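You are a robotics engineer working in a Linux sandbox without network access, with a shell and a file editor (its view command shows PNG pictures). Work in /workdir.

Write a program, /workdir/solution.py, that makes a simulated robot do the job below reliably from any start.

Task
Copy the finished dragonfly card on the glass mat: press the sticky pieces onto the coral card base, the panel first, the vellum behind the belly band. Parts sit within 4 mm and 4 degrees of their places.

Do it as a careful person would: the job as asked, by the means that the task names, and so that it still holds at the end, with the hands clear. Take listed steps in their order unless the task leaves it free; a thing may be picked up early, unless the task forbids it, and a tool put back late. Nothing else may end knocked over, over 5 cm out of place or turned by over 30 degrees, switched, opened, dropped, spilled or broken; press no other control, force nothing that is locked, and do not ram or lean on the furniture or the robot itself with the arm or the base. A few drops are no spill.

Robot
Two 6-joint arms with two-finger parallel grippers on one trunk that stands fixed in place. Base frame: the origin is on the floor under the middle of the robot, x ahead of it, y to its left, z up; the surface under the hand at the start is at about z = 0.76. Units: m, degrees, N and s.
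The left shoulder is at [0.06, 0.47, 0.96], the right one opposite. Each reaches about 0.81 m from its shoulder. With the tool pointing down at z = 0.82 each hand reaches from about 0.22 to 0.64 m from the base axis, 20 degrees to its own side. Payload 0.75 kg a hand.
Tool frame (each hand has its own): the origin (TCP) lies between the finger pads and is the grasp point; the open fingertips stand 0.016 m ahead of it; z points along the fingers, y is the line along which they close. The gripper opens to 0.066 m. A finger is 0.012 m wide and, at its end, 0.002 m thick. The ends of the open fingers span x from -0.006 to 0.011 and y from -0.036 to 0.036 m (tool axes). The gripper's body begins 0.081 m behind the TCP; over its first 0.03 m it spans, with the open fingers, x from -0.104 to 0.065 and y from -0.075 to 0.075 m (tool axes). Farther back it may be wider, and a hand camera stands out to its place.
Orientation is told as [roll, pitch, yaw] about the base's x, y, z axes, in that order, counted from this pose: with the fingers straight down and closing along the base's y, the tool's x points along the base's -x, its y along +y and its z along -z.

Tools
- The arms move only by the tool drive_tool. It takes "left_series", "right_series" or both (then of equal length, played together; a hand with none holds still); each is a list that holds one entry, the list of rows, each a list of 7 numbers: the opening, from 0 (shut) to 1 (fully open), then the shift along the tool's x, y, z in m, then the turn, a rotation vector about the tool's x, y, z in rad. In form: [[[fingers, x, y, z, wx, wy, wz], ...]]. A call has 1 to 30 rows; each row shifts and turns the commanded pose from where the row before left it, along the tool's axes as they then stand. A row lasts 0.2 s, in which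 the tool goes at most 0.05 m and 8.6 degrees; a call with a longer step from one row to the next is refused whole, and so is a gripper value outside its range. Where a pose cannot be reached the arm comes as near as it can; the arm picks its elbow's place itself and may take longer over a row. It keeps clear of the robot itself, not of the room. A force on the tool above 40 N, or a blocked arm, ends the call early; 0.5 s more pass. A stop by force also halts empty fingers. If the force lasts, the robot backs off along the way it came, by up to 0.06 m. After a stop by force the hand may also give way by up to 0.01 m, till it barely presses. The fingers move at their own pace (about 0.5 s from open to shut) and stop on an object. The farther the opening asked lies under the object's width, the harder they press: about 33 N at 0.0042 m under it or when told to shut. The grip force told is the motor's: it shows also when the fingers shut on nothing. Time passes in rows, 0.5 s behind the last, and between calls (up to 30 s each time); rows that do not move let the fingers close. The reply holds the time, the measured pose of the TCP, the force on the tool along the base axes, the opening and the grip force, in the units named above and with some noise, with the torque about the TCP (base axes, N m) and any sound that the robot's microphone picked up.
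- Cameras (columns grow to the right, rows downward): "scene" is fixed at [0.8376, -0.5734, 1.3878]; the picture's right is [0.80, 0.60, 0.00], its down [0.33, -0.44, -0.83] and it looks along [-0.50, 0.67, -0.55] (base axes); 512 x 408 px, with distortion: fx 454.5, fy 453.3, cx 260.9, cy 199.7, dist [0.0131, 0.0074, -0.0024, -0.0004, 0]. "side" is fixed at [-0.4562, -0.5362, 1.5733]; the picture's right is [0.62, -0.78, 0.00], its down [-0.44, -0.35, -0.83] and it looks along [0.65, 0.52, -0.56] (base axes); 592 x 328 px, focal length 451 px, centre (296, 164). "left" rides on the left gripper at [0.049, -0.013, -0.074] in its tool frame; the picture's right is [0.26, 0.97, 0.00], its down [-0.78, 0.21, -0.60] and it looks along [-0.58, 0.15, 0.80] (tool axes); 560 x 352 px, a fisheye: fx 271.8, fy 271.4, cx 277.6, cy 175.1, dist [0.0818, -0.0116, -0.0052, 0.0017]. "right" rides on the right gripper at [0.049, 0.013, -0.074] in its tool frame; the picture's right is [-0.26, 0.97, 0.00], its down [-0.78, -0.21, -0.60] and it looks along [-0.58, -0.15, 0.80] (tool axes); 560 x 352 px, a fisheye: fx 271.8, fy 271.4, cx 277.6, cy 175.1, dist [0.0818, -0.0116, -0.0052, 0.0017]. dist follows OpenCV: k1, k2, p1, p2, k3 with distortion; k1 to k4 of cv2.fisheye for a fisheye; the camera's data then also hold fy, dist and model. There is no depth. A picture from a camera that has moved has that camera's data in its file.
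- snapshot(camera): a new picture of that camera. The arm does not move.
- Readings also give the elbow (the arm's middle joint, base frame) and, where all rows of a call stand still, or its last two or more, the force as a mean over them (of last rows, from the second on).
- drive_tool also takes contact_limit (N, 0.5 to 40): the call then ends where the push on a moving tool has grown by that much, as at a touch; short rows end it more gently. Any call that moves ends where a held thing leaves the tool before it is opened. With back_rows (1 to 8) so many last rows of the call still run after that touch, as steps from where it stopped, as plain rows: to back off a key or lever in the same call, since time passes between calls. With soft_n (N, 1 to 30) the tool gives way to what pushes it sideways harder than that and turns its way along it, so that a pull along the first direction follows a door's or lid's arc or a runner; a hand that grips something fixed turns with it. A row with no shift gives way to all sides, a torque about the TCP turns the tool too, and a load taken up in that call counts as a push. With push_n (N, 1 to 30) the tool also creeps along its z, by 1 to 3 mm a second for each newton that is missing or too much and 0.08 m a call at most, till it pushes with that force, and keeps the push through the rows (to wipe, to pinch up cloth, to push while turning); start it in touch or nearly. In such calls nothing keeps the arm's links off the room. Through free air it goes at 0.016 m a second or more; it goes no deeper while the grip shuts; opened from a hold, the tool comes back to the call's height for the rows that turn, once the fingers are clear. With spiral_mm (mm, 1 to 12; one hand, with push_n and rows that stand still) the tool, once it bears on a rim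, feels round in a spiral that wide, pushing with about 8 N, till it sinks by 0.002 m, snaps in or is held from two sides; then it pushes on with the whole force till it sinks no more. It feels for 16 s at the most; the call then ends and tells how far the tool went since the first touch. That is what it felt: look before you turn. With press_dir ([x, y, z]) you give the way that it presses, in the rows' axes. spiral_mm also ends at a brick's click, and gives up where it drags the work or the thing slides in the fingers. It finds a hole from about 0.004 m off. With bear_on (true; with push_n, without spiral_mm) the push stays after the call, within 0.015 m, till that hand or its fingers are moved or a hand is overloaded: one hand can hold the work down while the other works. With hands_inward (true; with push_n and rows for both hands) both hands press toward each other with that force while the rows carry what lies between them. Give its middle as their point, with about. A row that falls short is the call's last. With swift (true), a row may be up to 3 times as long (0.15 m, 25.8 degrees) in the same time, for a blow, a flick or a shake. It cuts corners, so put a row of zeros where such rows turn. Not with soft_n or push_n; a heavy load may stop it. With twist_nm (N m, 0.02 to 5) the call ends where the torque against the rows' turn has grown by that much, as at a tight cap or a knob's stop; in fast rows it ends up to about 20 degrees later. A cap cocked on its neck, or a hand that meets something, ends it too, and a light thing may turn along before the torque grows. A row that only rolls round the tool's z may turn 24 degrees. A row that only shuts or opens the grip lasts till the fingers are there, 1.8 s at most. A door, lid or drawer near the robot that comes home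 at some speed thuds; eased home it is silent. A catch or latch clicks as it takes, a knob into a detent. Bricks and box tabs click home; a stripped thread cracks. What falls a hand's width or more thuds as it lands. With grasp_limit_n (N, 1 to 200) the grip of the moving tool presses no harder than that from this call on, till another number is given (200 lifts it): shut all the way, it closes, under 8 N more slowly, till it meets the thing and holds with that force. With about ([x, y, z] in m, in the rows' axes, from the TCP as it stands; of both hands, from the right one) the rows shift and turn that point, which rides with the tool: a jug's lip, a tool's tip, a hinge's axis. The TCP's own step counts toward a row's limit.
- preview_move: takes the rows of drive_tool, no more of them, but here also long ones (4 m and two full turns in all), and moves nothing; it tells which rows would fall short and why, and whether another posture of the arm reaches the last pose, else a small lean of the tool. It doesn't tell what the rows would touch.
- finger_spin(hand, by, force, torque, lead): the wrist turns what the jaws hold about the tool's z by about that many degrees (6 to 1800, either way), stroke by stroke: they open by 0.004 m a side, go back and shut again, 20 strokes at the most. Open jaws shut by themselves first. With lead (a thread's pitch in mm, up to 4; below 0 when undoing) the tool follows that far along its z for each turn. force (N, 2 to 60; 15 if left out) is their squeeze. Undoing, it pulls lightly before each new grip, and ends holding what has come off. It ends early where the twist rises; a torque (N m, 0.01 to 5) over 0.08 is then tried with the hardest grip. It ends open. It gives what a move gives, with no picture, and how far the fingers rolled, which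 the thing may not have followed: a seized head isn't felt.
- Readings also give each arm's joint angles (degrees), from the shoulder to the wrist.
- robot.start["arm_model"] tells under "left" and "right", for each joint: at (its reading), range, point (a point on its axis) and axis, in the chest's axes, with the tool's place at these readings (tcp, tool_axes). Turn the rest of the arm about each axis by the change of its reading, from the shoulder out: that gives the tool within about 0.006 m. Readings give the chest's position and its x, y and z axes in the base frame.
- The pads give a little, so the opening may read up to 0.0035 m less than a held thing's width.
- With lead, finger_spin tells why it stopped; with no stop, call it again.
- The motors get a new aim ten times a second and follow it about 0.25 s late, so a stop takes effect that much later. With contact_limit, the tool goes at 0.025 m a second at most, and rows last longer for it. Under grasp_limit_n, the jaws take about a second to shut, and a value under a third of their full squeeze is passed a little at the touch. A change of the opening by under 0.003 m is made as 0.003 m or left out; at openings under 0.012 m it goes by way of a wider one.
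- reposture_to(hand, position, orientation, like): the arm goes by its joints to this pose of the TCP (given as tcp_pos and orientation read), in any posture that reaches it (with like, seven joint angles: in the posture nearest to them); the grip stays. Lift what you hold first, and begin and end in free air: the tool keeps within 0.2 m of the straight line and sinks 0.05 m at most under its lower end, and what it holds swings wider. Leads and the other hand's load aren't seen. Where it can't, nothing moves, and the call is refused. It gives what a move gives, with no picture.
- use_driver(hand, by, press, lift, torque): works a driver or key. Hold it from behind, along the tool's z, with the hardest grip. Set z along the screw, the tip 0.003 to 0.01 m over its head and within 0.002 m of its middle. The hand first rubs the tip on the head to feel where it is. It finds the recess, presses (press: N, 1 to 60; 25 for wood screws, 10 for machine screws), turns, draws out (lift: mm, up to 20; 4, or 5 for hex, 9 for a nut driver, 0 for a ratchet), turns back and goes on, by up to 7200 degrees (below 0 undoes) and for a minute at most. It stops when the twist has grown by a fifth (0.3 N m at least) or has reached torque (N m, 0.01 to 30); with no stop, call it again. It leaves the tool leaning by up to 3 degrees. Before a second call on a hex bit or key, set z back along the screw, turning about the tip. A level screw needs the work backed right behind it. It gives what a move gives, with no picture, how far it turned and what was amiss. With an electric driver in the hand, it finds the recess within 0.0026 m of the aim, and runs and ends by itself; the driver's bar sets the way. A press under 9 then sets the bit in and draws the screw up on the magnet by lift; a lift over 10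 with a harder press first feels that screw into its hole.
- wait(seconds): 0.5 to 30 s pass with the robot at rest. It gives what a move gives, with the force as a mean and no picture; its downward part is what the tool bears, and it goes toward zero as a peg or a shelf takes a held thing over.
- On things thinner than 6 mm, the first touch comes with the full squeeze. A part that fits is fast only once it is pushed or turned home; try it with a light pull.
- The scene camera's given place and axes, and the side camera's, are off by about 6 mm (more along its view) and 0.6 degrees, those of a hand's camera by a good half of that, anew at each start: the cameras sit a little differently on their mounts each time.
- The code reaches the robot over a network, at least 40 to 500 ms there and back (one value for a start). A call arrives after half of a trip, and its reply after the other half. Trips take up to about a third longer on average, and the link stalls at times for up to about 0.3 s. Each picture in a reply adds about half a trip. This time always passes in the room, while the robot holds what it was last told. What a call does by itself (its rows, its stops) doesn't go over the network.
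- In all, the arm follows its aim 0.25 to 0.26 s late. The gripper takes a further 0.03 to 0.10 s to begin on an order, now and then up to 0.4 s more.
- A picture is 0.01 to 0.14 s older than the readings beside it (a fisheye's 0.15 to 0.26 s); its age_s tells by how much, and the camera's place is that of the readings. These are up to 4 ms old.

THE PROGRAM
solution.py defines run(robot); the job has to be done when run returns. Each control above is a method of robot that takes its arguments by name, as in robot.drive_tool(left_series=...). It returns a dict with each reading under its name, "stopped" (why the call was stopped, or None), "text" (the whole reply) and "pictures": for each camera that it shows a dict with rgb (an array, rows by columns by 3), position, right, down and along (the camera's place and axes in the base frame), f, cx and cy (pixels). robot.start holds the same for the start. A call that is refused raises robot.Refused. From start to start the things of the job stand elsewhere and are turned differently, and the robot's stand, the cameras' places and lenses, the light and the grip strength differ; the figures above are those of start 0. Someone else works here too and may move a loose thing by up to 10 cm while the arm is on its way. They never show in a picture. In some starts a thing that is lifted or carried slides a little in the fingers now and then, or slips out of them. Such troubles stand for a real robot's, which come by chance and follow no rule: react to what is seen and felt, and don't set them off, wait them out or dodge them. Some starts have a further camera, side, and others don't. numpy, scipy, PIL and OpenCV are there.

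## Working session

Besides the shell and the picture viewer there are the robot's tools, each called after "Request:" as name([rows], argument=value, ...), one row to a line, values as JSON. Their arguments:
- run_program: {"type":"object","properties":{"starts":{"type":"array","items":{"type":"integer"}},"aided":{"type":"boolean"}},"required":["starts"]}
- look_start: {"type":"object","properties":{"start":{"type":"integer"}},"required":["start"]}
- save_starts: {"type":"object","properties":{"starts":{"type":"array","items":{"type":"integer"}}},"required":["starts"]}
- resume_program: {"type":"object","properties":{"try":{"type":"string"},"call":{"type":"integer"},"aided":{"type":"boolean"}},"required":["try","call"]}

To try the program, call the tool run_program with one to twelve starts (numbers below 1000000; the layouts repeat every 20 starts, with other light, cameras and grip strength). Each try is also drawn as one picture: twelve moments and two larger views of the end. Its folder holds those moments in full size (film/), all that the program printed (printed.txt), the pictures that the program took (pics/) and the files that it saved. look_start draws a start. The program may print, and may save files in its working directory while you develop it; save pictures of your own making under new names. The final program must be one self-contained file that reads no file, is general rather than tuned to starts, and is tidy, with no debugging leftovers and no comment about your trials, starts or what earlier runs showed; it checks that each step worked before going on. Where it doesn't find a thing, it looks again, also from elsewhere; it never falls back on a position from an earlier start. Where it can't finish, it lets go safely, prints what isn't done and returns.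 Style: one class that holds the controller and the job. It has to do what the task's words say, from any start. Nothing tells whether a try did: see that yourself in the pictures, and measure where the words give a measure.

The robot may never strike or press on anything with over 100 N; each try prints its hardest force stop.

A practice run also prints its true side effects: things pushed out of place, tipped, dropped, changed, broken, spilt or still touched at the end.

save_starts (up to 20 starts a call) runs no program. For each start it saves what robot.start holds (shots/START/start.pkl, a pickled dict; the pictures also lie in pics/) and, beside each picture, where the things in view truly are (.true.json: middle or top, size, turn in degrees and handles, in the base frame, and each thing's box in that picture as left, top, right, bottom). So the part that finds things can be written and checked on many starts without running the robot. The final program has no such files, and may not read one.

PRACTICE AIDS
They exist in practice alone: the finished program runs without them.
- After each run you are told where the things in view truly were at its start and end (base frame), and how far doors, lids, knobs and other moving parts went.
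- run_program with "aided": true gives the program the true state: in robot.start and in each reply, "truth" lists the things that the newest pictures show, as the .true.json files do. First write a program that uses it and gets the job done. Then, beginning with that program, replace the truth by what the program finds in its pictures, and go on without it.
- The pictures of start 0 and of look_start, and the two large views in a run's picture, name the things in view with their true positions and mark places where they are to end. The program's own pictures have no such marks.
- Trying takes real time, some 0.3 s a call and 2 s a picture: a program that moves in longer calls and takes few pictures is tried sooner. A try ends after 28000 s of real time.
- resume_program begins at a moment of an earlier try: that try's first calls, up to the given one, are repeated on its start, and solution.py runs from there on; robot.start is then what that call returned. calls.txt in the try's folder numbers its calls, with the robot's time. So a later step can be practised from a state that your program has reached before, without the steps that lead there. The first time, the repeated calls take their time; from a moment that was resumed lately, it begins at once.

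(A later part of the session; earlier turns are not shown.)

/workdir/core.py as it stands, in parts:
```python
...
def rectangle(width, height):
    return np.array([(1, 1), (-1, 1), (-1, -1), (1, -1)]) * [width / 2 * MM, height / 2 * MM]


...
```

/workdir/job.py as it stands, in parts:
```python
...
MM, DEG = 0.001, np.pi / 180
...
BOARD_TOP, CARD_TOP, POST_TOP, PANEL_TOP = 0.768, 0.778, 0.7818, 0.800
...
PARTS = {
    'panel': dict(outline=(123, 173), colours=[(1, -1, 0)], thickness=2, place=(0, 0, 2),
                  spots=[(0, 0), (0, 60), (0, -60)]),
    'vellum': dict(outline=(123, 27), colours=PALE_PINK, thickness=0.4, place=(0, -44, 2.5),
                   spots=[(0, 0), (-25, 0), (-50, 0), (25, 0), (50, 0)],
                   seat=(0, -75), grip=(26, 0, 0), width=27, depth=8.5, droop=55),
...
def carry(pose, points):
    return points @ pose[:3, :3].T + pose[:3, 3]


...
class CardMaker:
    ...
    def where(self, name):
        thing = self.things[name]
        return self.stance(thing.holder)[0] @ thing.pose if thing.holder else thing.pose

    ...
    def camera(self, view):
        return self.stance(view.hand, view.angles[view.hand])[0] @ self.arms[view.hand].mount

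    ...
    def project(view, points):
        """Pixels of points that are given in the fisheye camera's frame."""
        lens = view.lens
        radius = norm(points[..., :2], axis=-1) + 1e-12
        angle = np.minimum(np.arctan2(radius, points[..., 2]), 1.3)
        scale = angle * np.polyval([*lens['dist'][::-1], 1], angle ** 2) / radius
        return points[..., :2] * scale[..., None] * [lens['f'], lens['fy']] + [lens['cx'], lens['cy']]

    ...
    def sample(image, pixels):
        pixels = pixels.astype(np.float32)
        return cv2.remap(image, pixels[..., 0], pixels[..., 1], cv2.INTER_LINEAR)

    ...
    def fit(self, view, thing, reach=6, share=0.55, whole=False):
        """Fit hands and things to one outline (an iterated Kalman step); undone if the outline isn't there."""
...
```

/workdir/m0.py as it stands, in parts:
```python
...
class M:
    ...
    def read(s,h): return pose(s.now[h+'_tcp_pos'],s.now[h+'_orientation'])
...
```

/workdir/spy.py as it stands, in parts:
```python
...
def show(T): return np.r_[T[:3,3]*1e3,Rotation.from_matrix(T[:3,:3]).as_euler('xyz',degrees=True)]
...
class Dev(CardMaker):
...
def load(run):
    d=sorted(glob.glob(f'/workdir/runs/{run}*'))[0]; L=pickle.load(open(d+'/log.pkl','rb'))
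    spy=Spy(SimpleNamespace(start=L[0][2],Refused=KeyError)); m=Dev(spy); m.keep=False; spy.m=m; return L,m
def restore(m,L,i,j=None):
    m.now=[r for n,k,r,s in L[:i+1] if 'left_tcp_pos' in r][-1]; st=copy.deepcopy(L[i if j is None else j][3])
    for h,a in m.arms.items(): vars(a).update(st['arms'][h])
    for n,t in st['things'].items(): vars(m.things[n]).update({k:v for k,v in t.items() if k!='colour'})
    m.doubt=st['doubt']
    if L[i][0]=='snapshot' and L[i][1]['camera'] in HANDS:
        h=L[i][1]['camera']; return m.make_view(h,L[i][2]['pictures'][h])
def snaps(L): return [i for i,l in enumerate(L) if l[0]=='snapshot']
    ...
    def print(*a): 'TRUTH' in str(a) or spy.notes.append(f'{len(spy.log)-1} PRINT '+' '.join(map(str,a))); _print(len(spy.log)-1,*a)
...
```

```bash
cd /workdir; echo ==45; awk '$1>=205 && $1<=214' runs/061_start45/notes.txt | grep -v "fit.*FAIL"| cut -c1-190;  grep "large dragonfly" runs/061_start45/notes.txt | sed 's/.* T\[/T[/' | uniq | head -4; grep -n "TRUTH\|STOPPED" runs/061_start45/notes.txt | head; echo ==46; grep "butterfly" runs/061_start46/notes.txt | grep " T\[" | sed 's/.* T\[/T[/' | uniq | head -4; for s in 35 36 37 44 46; do echo == $s; grep "PRINT\|FELL\|TRUTH\|attach" runs/061_start$s/notes.txt | grep -v "injected\|PRINT.*TRUTH" | sed 's/PRINT Working on the //; s/; the commanded.*//' | cut -c1-110 | awk '$1>=150' | head -32; done
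```

```text
==45
205 attach large dragonfly t=457
205 find_topper large dragonfly t=457
208   grip r 66.0 -> 0.0659 0.0
209 survey right board t=464
211   fit r board ok 0.80 [364.4 -136.1 768.0 -0.0 0.0 -92.2] d [-2.0 0.4 -0.0 -0.0 0.0 -0.5] T[0.366, -0.139, 0.771] -92.0 t0
205 attach large dragonfly t=457
205 find_topper large dragonfly t=457
T[0.459, -0.087, 0.804] 76.0 t105
T[0.457, -0.087, 0.802] 76.0 t91
==46
T[0.31, -0.255, 0.784] -90.0 t0
T[0.317, -0.245, 0.777] -122.0 t70
== 35
158 FELL label 0.21 T[0.4, -0.139, 0.769] -90.0 t0
182 FELL label 0.37 T[0.409, -0.066, 0.774] -95.0 t61
222 label: the fingers missed the label.
223 TRUTH MOVED topper board [0.357, -0.135, 0.771] -90.0 [0.361, -0.134, 0.771] -91.0
238 label: the label was not where it had been.
253 label: the label was not where it had been.
270 label: the label was not where it had been.
285 label: the label was not where it had been.
287 attach small dragonfly t=577
298 small dragonfly: the fingers missed the small dragonfly.
335 small dragonfly: the fingers missed the small dragonfly.
374 small dragonfly: the fingers missed the small dragonfly.
409 small dragonfly: the fingers missed the small dragonfly.
448 small dragonfly: the fingers missed the small dragonfly.
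487 small dragonfly: the fingers missed the small dragonfly.
526 small dragonfly: the fingers missed the small dragonfly.
528 attach butterfly t=1194
543 butterfly: the fingers did not come to rest round the butterfly.
560 butterfly: the fingers did not come to rest round the butterfly.
577 butterfly: the fingers did not come to rest round the butterfly.
593 butterfly: the fingers did not come to rest round the butterfly.
610 butterfly: the fingers did not come to rest round the butterfly.
627 butterfly: the fingers did not come to rest round the butterfly.
644 butterfly: the fingers did not come to rest round the butterfly.
== 36
150 butterfly: the butterfly was not where it had been.
161 butterfly: the butterfly was not where it had been.
163 attach small dragonfly t=367
178 FELL small dragonfly 0.53 T[0.415, -0.162, 0.778] -93.0 t36
197 TRUTH MOVED topper board [0.358, -0.253, 0.771] -90.0 [0.355, -0.256, 0.771] -91.0
197 small dragonfly: the fingers missed the small dragonfly.
217 attach label t=550
233 FELL label 0.22 T[0.397, -0.248, 0.773] -87.0 t37
251 label: the label did not come along.
272 attach large dragonfly t=699
293 large dragonfly: the fingers missed the large dragonfly.
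301 large dragonfly: the large dragonfly was not where it had been.
325 large dragonfly: the fingers missed the large dragonfly.
347 large dragonfly: stopped in row 8 (right hand): the force on the tool passed its limit at 40 N (the readin
371 large dragonfly: the fingers missed the large dragonfly.
372 large dragonfly: stopped in row 1 (right hand): the force on the tool passed its limit at 43 N (the readin
398 large dragonfly: the large dragonfly did not come along.
== 37
152 small dragonfly: the fingers missed the small dragonfly.
176 small dragonfly: the fingers missed the small dragonfly.
196 small dragonfly: the fingers missed the small dragonfly.
218 small dragonfly: the fingers missed the small dragonfly.
220 attach label t=475
240 FELL label 0.27 T[0.411, -0.137, 0.781] -80.0 t26
267 FELL label 0.53 T[0.422, -0.028, 0.768] -87.0 t14
292 attach butterfly t=637
309 FELL butterfly 0.29 T[0.364, -0.148, 0.77] -85.0 t0
335 butterfly: the fingers missed the butterfly.
362 butterfly: the fingers missed the butterfly.
391 butterfly: the fingers missed the butterfly.
419 butterfly: the fingers missed the butterfly.
447 butterfly: the fingers missed the butterfly.
475 butterfly: the fingers missed the butterfly.
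477 attach large dragonfly t=1024
500 large dragonfly: the fingers missed the large dragonfly.
526 large dragonfly: the large dragonfly did not come along.
552 large dragonfly: the fingers missed the large dragonfly.
578 large dragonfly: the fingers missed the large dragonfly.
604 large dragonfly: the fingers missed the large dragonfly.
630 large dragonfly: the fingers missed the large dragonfly.
631 large dragonfly: stopped in row 1 (right hand): the force on the tool passed its limit at 40 N (the readin
== 44
159 FELL large dragonfly 0.12 T[0.424, -0.162, 0.77] -54.0 t6
186 attach butterfly t=341
208 FELL butterfly 0.25 T[0.391, -0.251, 0.784] -91.0 t0
232 FELL butterfly 0.48 T[0.435, -0.118, 0.764] -88.0 t18
255 attach small dragonfly t=492
272 FELL small dragonfly 0.12 T[0.486, -0.269, 0.77] -91.0 t0
294 FELL small dragonfly 0.72 T[0.453, -0.1, 0.762] -95.0 t0
319 attach label t=609
337 FELL label 0.42 T[0.458, -0.191, 0.769] -91.0 t0
363 label: the fingers missed the label.
390 label: the fingers missed the label.
416 label: the fingers missed the label.
454 label: the label did not come along.
488 label: the fingers missed the label.
514 label: the fingers missed the label.
== 46
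161 FELL large dragonfly 0.30 T[0.387, 0.01, 0.77] -87.0 t22
187 large dragonfly: the fingers missed the large dragonfly.
214 large dragonfly: the fingers missed the large dragonfly.
235 attach small dragonfly t=525
255 FELL small dragonfly 0.41 T[0.425, -0.095, 0.784] -90.0 t0
274 FELL small dragonfly 0.38 T[0.415, -0.032, 0.768] -90.0 t27
298 attach label t=651
317 FELL label 0.34 T[0.406, -0.118, 0.769] -90.0 t0
343 label: the fingers missed the label.
370 label: stopped in row 1 (right hand): the force on the tool passed its limit at 40 N (the readings are fro
396 label: the fingers missed the label.
397 label: stopped in row 1 (right hand): the force on the tool passed its limit at 40 N (the readings are fro
423 label: the fingers missed the label.
450 label: the fingers missed the label.
```

```bash
cd /workdir; f(){ awk -v a=$2 -v b=$3 '$1>=a && $1<=b' runs/061_start$1/notes.txt | grep -v "fit.*FAIL"| sed 's/; the commanded.*//' | cut -c1-175; }; echo ==44; f 44 337 392; echo ==46; f 46 318 372; echo ==37; f 37 310 338; echo ==35; f 35 287 300; f 35 528 544
```

```text
==44
337   grip r 0.0 -> 0.0 18.5
337 FELL label 0.42 T[0.458, -0.191, 0.769] -91.0 t0
337 PRINT Working on the label: injected.
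337 RECOVER
338   grip r 8.0 -> 0.0079 0.1
339 find_topper label t=646
340   grip r 66.0 -> 0.0659 0.0
342   fit r label ok 1.00 [459.0 -192.9 772.6 4.0 -0.4 -90.7] d [1.0 -0.6 4.1 4.0 -0.4 -0.6] T[0.458, -0.191, 0.769] -91.0 t0
344   fit r label ok 1.00 [459.2 -193.2 771.0 -5.7 -0.8 -90.1] d [0.2 0.1 -1.7 -9.7 -0.3 0.6] T[0.458, -0.191, 0.769] -91.0 t0
344  in_place label False [158.1 -23.9 -11.5 -5.7 -0.7 -0.5]
344 pick label t=654
345   grip r 23.0 -> 0.023 0.1
347   fit r label ok 1.00 [459.5 -193.2 771.0 -5.1 1.1 -90.3] d [0.1 0.2 0.0 0.6 1.9 -0.1] T[0.458, -0.191, 0.769] -91.0 t0
361   alight 14 [7.6 4.7 14.2 1.4 -1.3 0.5]
363   grip r 0.0 -> 0.0 0.9
363 PRINT Working on the label: the fingers missed the label.
363 RECOVER
364   grip r 8.0 -> 0.0072 0.0
365 find_topper label t=698
366   grip r 66.0 -> 0.0659 0.0
369   fit r label ok 1.00 [458.9 -192.7 775.6 4.9 -1.0 -90.7] d [1.4 -1.2 7.1 4.9 -1.0 -0.7] T[0.458, -0.19, 0.769] -91.0 t0
371   fit r label ok 1.00 [459.4 -192.2 771.0 -5.6 -4.2 -89.9] d [-0.6 0.1 -4.6 -10.5 -3.2 0.8] T[0.458, -0.19, 0.769] -91.0 t0
371  in_place label False [157.1 -23.7 -11.5 -5.6 -4.2 -0.5]
371 pick label t=709
372   grip r 23.0 -> 0.023 0.0
374   fit r label ok 0.92 [459.2 -192.2 770.5 -8.6 -1.4 -90.4] d [0.0 -0.2 -0.5 -3.0 2.8 -0.2] T[0.458, -0.19, 0.769] -91.0 t0
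388   alight 14 [6.2 4.3 15.0 1.7 -1.4 -0.4]
390   grip r 0.0 -> 0.0 21.7
390 PRINT Working on the label: the fingers missed the label.
390 RECOVER
391   grip r 8.0 -> 0.0076 0.0
392 find_topper label t=754
==46
318   grip r 8.0 -> 0.008 0.1
319 find_topper label t=694
320   grip r 66.0 -> 0.066 0.1
322   fit r label ok 1.00 [407.2 -116.8 775.7 -1.7 -5.8 -90.3] d [-1.0 0.2 -8.6 -1.7 -5.8 -0.4] T[0.406, -0.118, 0.769] -90.0 t0
324   fit r label ok 1.00 [407.4 -117.8 769.6 -4.3 -0.3 -90.3] d [0.3 0.4 -6.2 -2.6 5.6 0.3] T[0.406, -0.118, 0.769] -90.0 t0
324  in_place label False [186.1 -27.1 -12.9 -4.3 -0.3 -0.2]
324 pick label t=702
325   grip r 23.0 -> 0.0226 0.0
327   fit r label ok 1.00 [406.8 -117.8 769.7 -3.4 -0.1 -90.2] d [0.0 -0.5 0.0 0.9 0.1 0.1] T[0.406, -0.118, 0.769] -90.0 t0
341   alight 14 [6.0 4.6 12.4 1.0 -0.4 0.2]
343   grip r 0.0 -> 0.0 1.9
343 PRINT Working on the label: the fingers missed the label.
343 RECOVER
344   grip r 8.0 -> 0.0074 0.2
345 find_topper label t=747
346   grip r 66.0 -> 0.0659 0.0
349   fit r label ok 1.00 [408.3 -114.6 775.7 -0.6 -5.5 -90.0] d [-1.4 0.2 -8.6 -0.6 -5.5 -0.0] T[0.408, -0.115, 0.769] -90.0 t0
351   fit r label ok 1.00 [408.9 -114.3 770.1 -2.0 -0.2 -89.8] d [-0.8 0.6 -5.5 -1.3 5.3 0.3] T[0.408, -0.115, 0.769] -90.0 t0
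351  in_place label False [182.5 -25.7 -12.4 -2.0 -0.2 0.3]
351 pick label t=758
352   grip r 23.0 -> 0.0229 0.0
354   fit r label ok 1.00 [409.1 -114.4 770.1 -2.2 0.5 -89.9] d [0.1 0.2 -0.1 -0.2 0.7 -0.1] T[0.408, -0.115, 0.769] -90.0 t0
368   alight 14 [5.6 4.8 12.4 1.9 -0.4 0.0]
370 STOPPED stopped in row 1 (right hand): the force on the tool passed its limit at 40 N (the readings are from after the stop)
370 PRINT Working on the label: stopped in row 1 (right hand): the force on the tool passed its limit at 40 N (the readings are from after the stop)
370 RECOVER
371   grip r 8.0 -> 0.008 0.2
372 find_topper label t=802
==37
310   grip r 8.0 -> 0.0081 0.0
311 find_topper butterfly t=681
312   grip r 66.0 -> 0.066 0.1
314   fit r butterfly ok 0.96 [366.4 -147.8 776.6 -0.1 0.4 -84.1] d [0.6 0.7 6.6 -0.1 0.4 0.1] T[0.364, -0.148, 0.77] -85.0 t0
316   fit r butterfly ok 0.99 [365.9 -145.9 776.9 4.0 -0.5 -83.9] d [-2.0 -0.3 0.2 4.0 -0.9 0.2] T[0.364, -0.148, 0.77] -85.0 t0
316  in_place butterfly False [278.6 -80.2 -7.2 4.0 -0.4 5.4]
316 pick butterfly t=688
317   grip r 28.5 -> 0.0291 0.1
319   fit r butterfly ok 0.96 [365.7 -145.9 775.8 2.0 0.2 -84.0] d [-0.0 -0.3 -1.0 -1.9 0.8 -0.1] T[0.364, -0.148, 0.77] -85.0 t0
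333   alight 14 [6.1 5.1 5.2 1.9 0.0 -0.2]
335   grip r 0.0 -> 0.0 0.0
335 PRINT Working on the butterfly: the fingers missed the butterfly.
335 RECOVER
336   grip r 8.0 -> 0.0075 0.1
337 find_topper butterfly t=731
338   grip r 66.0 -> 0.066 0.1
==35
287 attach small dragonfly t=577
287 find_topper small dragonfly t=577
289   grip r 66.0 -> 0.066 0.2
290   fit r small dragonfly ok 1.00 [446.1 -187.6 785.8 -0.3 -0.3 -89.7] d [0.2 0.1 0.0 -0.3 -0.3 -0.1] T[0.443, -0.187, 0.784] -90.0 t0
290  in_place small dragonfly False [257.3 48.4 1.8 -0.3 -0.3 -0.2]
290 pick small dragonfly t=584
291   grip r 38.5 -> 0.038 0.1
293   fit r small dragonfly ok 0.99 [446.1 -187.5 785.8 -0.5 -0.5 -89.8] d [-0.1 -0.1 0.0 -0.2 -0.2 -0.1] T[0.443, -0.187, 0.784] -90.0 t0
294   alight 1 [-1.8 -6.1 0.2 -0.7 0.2 0.2]
297   settle 3 [1.2 0.5 0.3 -0.0 -0.4 0.1] 1.3
298   grip r 0.0 -> 0.0142 2.9
298 PRINT Working on the small dragonfly: the fingers missed the small dragonfly.
298 RECOVER
299   grip r 22.2 -> 0.0224 0.1
300 find_topper small dragonfly t=606
528 attach butterfly t=1194
528 find_topper butterfly t=1194
531   grip r 66.0 -> 0.066 0.1
532   fit r butterfly ok 1.00 [314.0 -233.0 786.3 -0.0 0.0 -91.6] d [0.3 -0.4 0.5 -0.0 0.0 0.0] T[0.306, -0.231, 0.784] -91.0 t0
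532  in_place butterfly False [364.6 -128.0 2.3 -0.0 0.0 -1.8]
532 pick butterfly t=1200
533   grip r 34.5 -> 0.035 0.0
535   fit r butterfly ok 0.84 [313.4 -232.9 786.4 0.0 0.0 -91.9] d [-0.1 -0.7 0.1 0.0 0.0 -0.2] T[0.306, -0.231, 0.784] -91.0 t0
537   alight 2 [-3.0 5.6 0.3 0.9 -0.4 2.1]
543   settle 6 [-2.2 -1.7 -5.8 -0.7 0.4 0.6] 6.4
543 PRINT Working on the butterfly: the fingers did not come to rest round the butterfly.
543 RECOVER
544   grip r 43.0 -> 0.0429 0.1
```

```bash
cd /workdir; cat t82.py; for x in "33 butterfly 294" "36 butterfly 95" "36 small 178" "36 label 233" "37 small 130" "37 label 267" "39 butterfly 323" "41 small 208" "42 small 89" "43 small 154" "35 label 182"; do set -- $x; echo "== $x"; awk -v a=$3 '$1>=a' runs/061_start$1/notes.txt | awk '/ attach /{exit} {print}' | grep "fit r $2.* ok\|PRINT\|FELL" | grep -v "injected\|TRUTH" | sed 's/PRINT Working on the [a-z ]*://; s/ d \[[^]]*\]//; s/  fit r [a-z ]*ok//' | cut -c1-110 | head -6;  awk -v a=$3 '$1>=a' runs/061_start$1/notes.txt | awk '/ attach /{exit} {print}' | grep "fit r $2" | tail -1 | sed 's/.* T\[/ end T[/'; done
```

```text
exec(open('job.py').read()); exec(open('spy.py').read())
import collections,multiprocessing as mp,os
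def do(run):
    L,m=load(run); out=[]; cnt=collections.Counter()
    for i in snaps(L):
        if L[i][1]['camera']!='right': continue
        for name in ('band','large dragonfly','small dragonfly','butterfly'):
            st=L[i][3]['things'][name]; t=[x for x in L[i][2].get('truth') or [] if x['name']==TN[name]]
            if not t or st['holder'] or st['taken_at'] is None: continue
            t=t[0]; c=np.array(t['centre']); yaw=t['yaw']
            if t['tilt']<3 and c[2]>.779: continue
            th=m.things[name]; v=restore(m,L,i); th.astray=True; z=v.lens['position'][2]; key=(name,tuple(np.round(c,2)),z>=.97)
            u=m.project(v,carry(inv(m.camera(v)),np.array([c])))
            if not(20<u[0,0]<540 and 20<u[0,1]<330 and m.sample(v.clear,u[None])[0,0]>.99) or cnt[key]>=1: continue
            T=m.stance('right')[0]
            if z>=.97:
                if abs(T[2,3]-LOOKOUT)>.02 or abs(T[0,3]-c[0])>.12 or abs(T[1,3]+.03-c[1])>.14: continue
                ok=m.find_fallen(v,name,np.array(c[:2])+[.006,.03],(.05,.025),35*DEG)
            else:
                if norm(T[:2,3]-c[:2])>.04: continue
                m.put(name,shift(*c)@shift(.002,.001,.004)@turn(z=yaw*DEG),spread(3,5,15,3)); ok=m.see(v,name)
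            cnt[key]+=1
            P=show(m.where(name)); e=P[:3]-c*1e3
            good=ok and norm(e[:2])<14 and abs((P[5]-yaw+90)%180-90)<12
            out.append((name[:5],'H' if z>=.97 else 'L','ok' if good else 'BAD' if ok else 'miss',run[2:],i,t['tilt'],round(c[2],3)))
    return out
runs=[d[5:] for d in sorted(glob.glob('runs/05[4567]*')) if os.path.exists(d+'/log.pkl') and ('left the tool' in open(d+'/notes.txt').read() or 'FELL' in open(d+'/notes.txt').read())]
with mp.Pool(2) as p: R=sum(p.map(do,runs),[])
print(sorted(collections.Counter(r[:3] for r in R).items())); print([r for r in R if r[2]!='ok'])
== 33 butterfly 294
294 FELL butterfly 0.30 T[0.349, -0.24, 0.777] -87.0 t78
305  0.69 [588.4 -191.5 764.6 19.6 19.0 56.8] T[0.349, -0.24, 0.777] -87.0 t78
 end T[0.349, -0.24, 0.777] -87.0 t78
== 36 butterfly 95
95 FELL butterfly 0.34 T[0.353, -0.217, 0.774] -92.0 t39
100  0.89 [349.0 -215.9 780.1 7.2 0.3 -91.4] T[0.353, -0.217, 0.774] -92.0 t39
102  0.77 [348.3 -215.9 774.8 25.0 -2.6 -90.7] T[0.353, -0.217, 0.774] -92.0 t39
106  the butterfly was not where it had been.
111  0.85 [349.3 -216.3 783.6 12.2 0.8 -91.2] T[0.353, -0.217, 0.774] -92.0 t39
113  0.81 [348.2 -215.9 776.1 25.4 -1.7 -90.6] T[0.353, -0.217, 0.774] -92.0 t39
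 end T[0.353, -0.217, 0.774] -92.0 t39
== 36 small 178
178 FELL small dragonfly 0.53 T[0.415, -0.162, 0.778] -93.0 t36
183  0.92 [409.1 -157.8 782.8 17.2 -29.4 -92.2] T[0.415, -0.162, 0.778] -93.0 t36
185  0.88 [409.1 -158.1 780.7 17.4 -32.6 -92.9] T[0.415, -0.162, 0.778] -93.0 t36
188  0.91 [408.8 -158.4 779.2 16.9 -32.2 -92.7] T[0.415, -0.162, 0.778] -93.0 t36
197  the fingers missed the small dragonfly.
 end T[0.406, -0.163, 0.775] -72.0 t76
== 36 label 233
233 FELL label 0.22 T[0.397, -0.248, 0.773] -87.0 t37
238  1.00 [388.9 -246.1 774.3 26.7 1.2 -86.8] T[0.397, -0.248, 0.773] -87.0 t37
240  0.90 [390.2 -246.0 774.1 28.4 -1.2 -86.6] T[0.397, -0.248, 0.773] -87.0 t37
243  0.92 [391.7 -246.3 773.8 29.6 -1.4 -86.5] T[0.397, -0.248, 0.773] -87.0 t37
251  the label did not come along.
256  0.72 [282.5 -287.9 784.2 -0.3 -0.7 -89.8] T[0.426, -0.283, 0.959] -98.0 t99
 end T[0.428, -0.081, 0.959] -102.0 t96
== 37 small 130
130 FELL small dragonfly 0.15 T[0.433, -0.099, 0.773] -92.0 t49
139  0.83 [436.9 -95.2 782.4 -41.0 -14.5 -92.4] T[0.433, -0.099, 0.773] -92.0 t49
141  0.78 [437.5 -96.7 780.1 -42.7 -15.1 -92.3] T[0.433, -0.099, 0.773] -92.0 t49
144  0.89 [437.1 -96.4 779.0 -42.7 -15.1 -92.2] T[0.433, -0.099, 0.773] -92.0 t49
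152  the fingers missed the small dragonfly.
162  0.79 [437.9 -95.5 781.7 -40.0 -15.9 -92.7] T[0.433, -0.099, 0.773] -92.0 t49
 end T[0.434, -0.098, 0.773] -92.0 t49
== 37 label 267
267 FELL label 0.53 T[0.422, -0.028, 0.768] -87.0 t14
272  0.69 [422.3 -26.4 783.2 2.0 -17.7 -86.7] T[0.422, -0.028, 0.768] -87.0 t14
282  0.66 [349.4 65.4 766.7 -21.3 9.1 -87.3] T[0.477, -0.02, 0.761] -140.0 t0
 end T[0.477, -0.02, 0.761] -140.0 t0
== 39 butterfly 323
323 FELL butterfly 0.29 T[0.356, -0.165, 0.776] -83.0 t44
328  0.86 [352.8 -165.9 771.4 18.5 8.0 -88.0] T[0.356, -0.165, 0.776] -83.0 t44
330  0.70 [353.1 -166.3 776.2 31.1 4.4 -84.6] T[0.356, -0.165, 0.776] -83.0 t44
334  the butterfly was not where it had been.
339  1.00 [353.2 -167.1 780.0 21.9 10.5 -87.5] T[0.356, -0.165, 0.776] -83.0 t44
341  0.73 [353.1 -166.5 778.3 30.3 5.6 -85.2] T[0.356, -0.165, 0.776] -83.0 t44
 end T[0.356, -0.165, 0.776] -83.0 t44
== 41 small 208
208 FELL small dragonfly 0.55 T[0.419, -0.059, 0.777] -88.0 t29
213  0.96 [418.8 -49.9 780.3 -0.2 -23.7 -86.6] T[0.419, -0.059, 0.777] -88.0 t29
215  0.98 [419.4 -51.2 779.0 -3.9 -28.3 -86.8] T[0.419, -0.059, 0.777] -88.0 t29
218  1.00 [418.7 -52.6 777.7 -4.5 -28.4 -86.8] T[0.419, -0.059, 0.777] -88.0 t29
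227  the fingers missed the small dragonfly.
233  0.74 [426.7 -55.1 780.1 -1.0 1.3 95.9] T[0.426, -0.057, 0.77] -41.0 t180
 end T[0.426, -0.057, 0.77] -41.0 t180
== 42 small 89
89 FELL small dragonfly 0.08 T[0.444, -0.267, 0.775] -92.0 t22
94  0.96 [438.4 -264.2 782.6 4.5 -16.7 -91.1] T[0.444, -0.267, 0.775] -92.0 t22
96  0.97 [440.2 -264.7 778.4 2.1 -21.6 -91.8] T[0.444, -0.267, 0.775] -92.0 t22
99  1.00 [439.4 -265.4 776.6 1.2 -21.0 -91.6] T[0.444, -0.267, 0.775] -92.0 t22
109  the fingers missed the small dragonfly.
 end T[0.441, -0.27, 0.776] -47.0 t90
== 43 small 154
154 FELL small dragonfly 0.03 T[0.454, -0.261, 0.78] -81.0 t42
159  0.90 [450.8 -258.9 780.0 0.5 -36.3 -80.3] T[0.454, -0.261, 0.78] -81.0 t42
161  0.96 [452.0 -259.4 782.9 -0.4 -41.0 -81.8] T[0.454, -0.261, 0.78] -81.0 t42
164  0.76 [451.2 -259.9 781.5 -1.0 -40.8 -81.4] T[0.454, -0.261, 0.78] -81.0 t42
171  the fingers missed the small dragonfly.
177  0.75 [430.7 -254.7 778.9 -0.6 -1.3 96.3] T[0.435, -0.251, 0.77] -39.0 t180
 end T[0.435, -0.251, 0.77] -39.0 t180
== 35 label 182
182 FELL label 0.37 T[0.409, -0.066, 0.774] -95.0 t61
187  0.69 [414.0 -65.7 767.1 -42.0 7.0 -94.7] T[0.409, -0.066, 0.774] -95.0 t61
193  0.86 [409.5 -65.4 764.0 45.5 -9.5 -94.9] T[0.409, -0.066, 0.774] -95.0 t61
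199  0.77 [417.3 -67.5 765.9 -37.3 -11.0 -95.1] T[0.409, -0.066, 0.774] -95.0 t61
205  1.00 [409.6 -68.1 770.4 47.1 2.6 -94.8] T[0.409, -0.066, 0.774] -95.0 t61
207  0.73 [409.3 -65.4 773.0 49.9 1.0 -93.6] T[0.409, -0.066, 0.774] -95.0 t61
 end T[0.461, -0.045, 0.769] -176.0 t164
```

```bash
cd /workdir; awk '$1>=265 && $1<=283' runs/061_start37/notes.txt | grep -v "grip" | sed 's/ d \[[^]]*\]//' | awk '{k=$1 $NF $(NF-1)} /FAIL/{if(s[k]++)next} {print}' | cut -c1-150; cat > t99.py <<'E'
exec(open('job.py').read()); exec(open('spy.py').read())
L,m=load('061_start34'); ims=[]
idx=[i for i in snaps(L) if L[i][1]['camera']=='right' and L[i][2]['pictures']['right']['position'][2]>.97][-2:]
for i in idx:
    v=restore(m,L,i); print(i,m.fit(v,m.things['board'],9),show(m.where('board')))
    xs=np.arange(-130,130,.4)*MM; ys=np.arange(110,-110,-.4)*MM
    g=carry(m.where('board'),np.stack([*np.meshgrid(xs,ys),np.full((len(ys),len(xs)),POST_TOP-BOARD_TOP)],-1))
    im=np.uint8(m.sample(v.rgb,m.project(v,carry(inv(m.camera(v)),g)))).copy()
    for n,(a,b) in dict(vellum=(50,4.5),band=(50,4.5),label=(20,4.5),butterfly=(4.5,4.5),**{'small dragonfly':(5,4.5),'large dragonfly':(8,4.5)}).items():
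        x,y=PARTS[n]['seat']; cv2.rectangle(im,(int((x-a+130)/.4),int((110-y-b)/.4)),(int((x+a+130)/.4),int((110-y+b)/.4)),(0,255,0),1)
    ims.append(im)
cv2.imwrite('v/a.png',np.hstack(ims)[...,::-1])
E
python t99.py
```

```text
265 INJECT label 0.53 [423.3 -29.4 807.4 3.3 14.0 -84.6]
267 FELL label 0.53 T[0.422, -0.028, 0.768] -87.0 t14
267 PRINT Working on the label: injected.
267 RECOVER
269 find_topper label t=567
272   fit r label ok 0.69 [422.3 -26.4 783.2 2.0 -17.7 -86.7] T[0.422, -0.028, 0.768] -87.0 t14
274   fit r label FAIL 0.00 [422.3 -26.4 783.2 2.0 -17.7 -86.7] T[0.477, -0.02, 0.761] -140.0 t0
276   fit r label FAIL 0.25 [404.1 -74.8 771.5 -17.9 2.6 -81.6] T[0.477, -0.02, 0.761] -140.0 t0
278   fit r label FAIL 0.00 [442.6 7.9 796.7 -0.9 -6.2 -88.5] T[0.477, -0.02, 0.761] -140.0 t0
280   fit r label FAIL 0.25 [402.0 -76.3 779.4 31.5 3.7 -65.5] T[0.477, -0.02, 0.761] -140.0 t0
282   fit r label FAIL 0.08 [436.4 12.0 785.1 0.1 -1.9 -57.7] T[0.477, -0.02, 0.761] -140.0 t0
282   fit r label ok 0.66 [349.4 65.4 766.7 -21.3 9.1 -87.3] T[0.477, -0.02, 0.761] -140.0 t0
279 True [ 347.9  -213.48  767.95    0.01   -0.01  -90.92]
299 True [ 348.4  -213.91  767.92    0.      0.    -90.93]
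```

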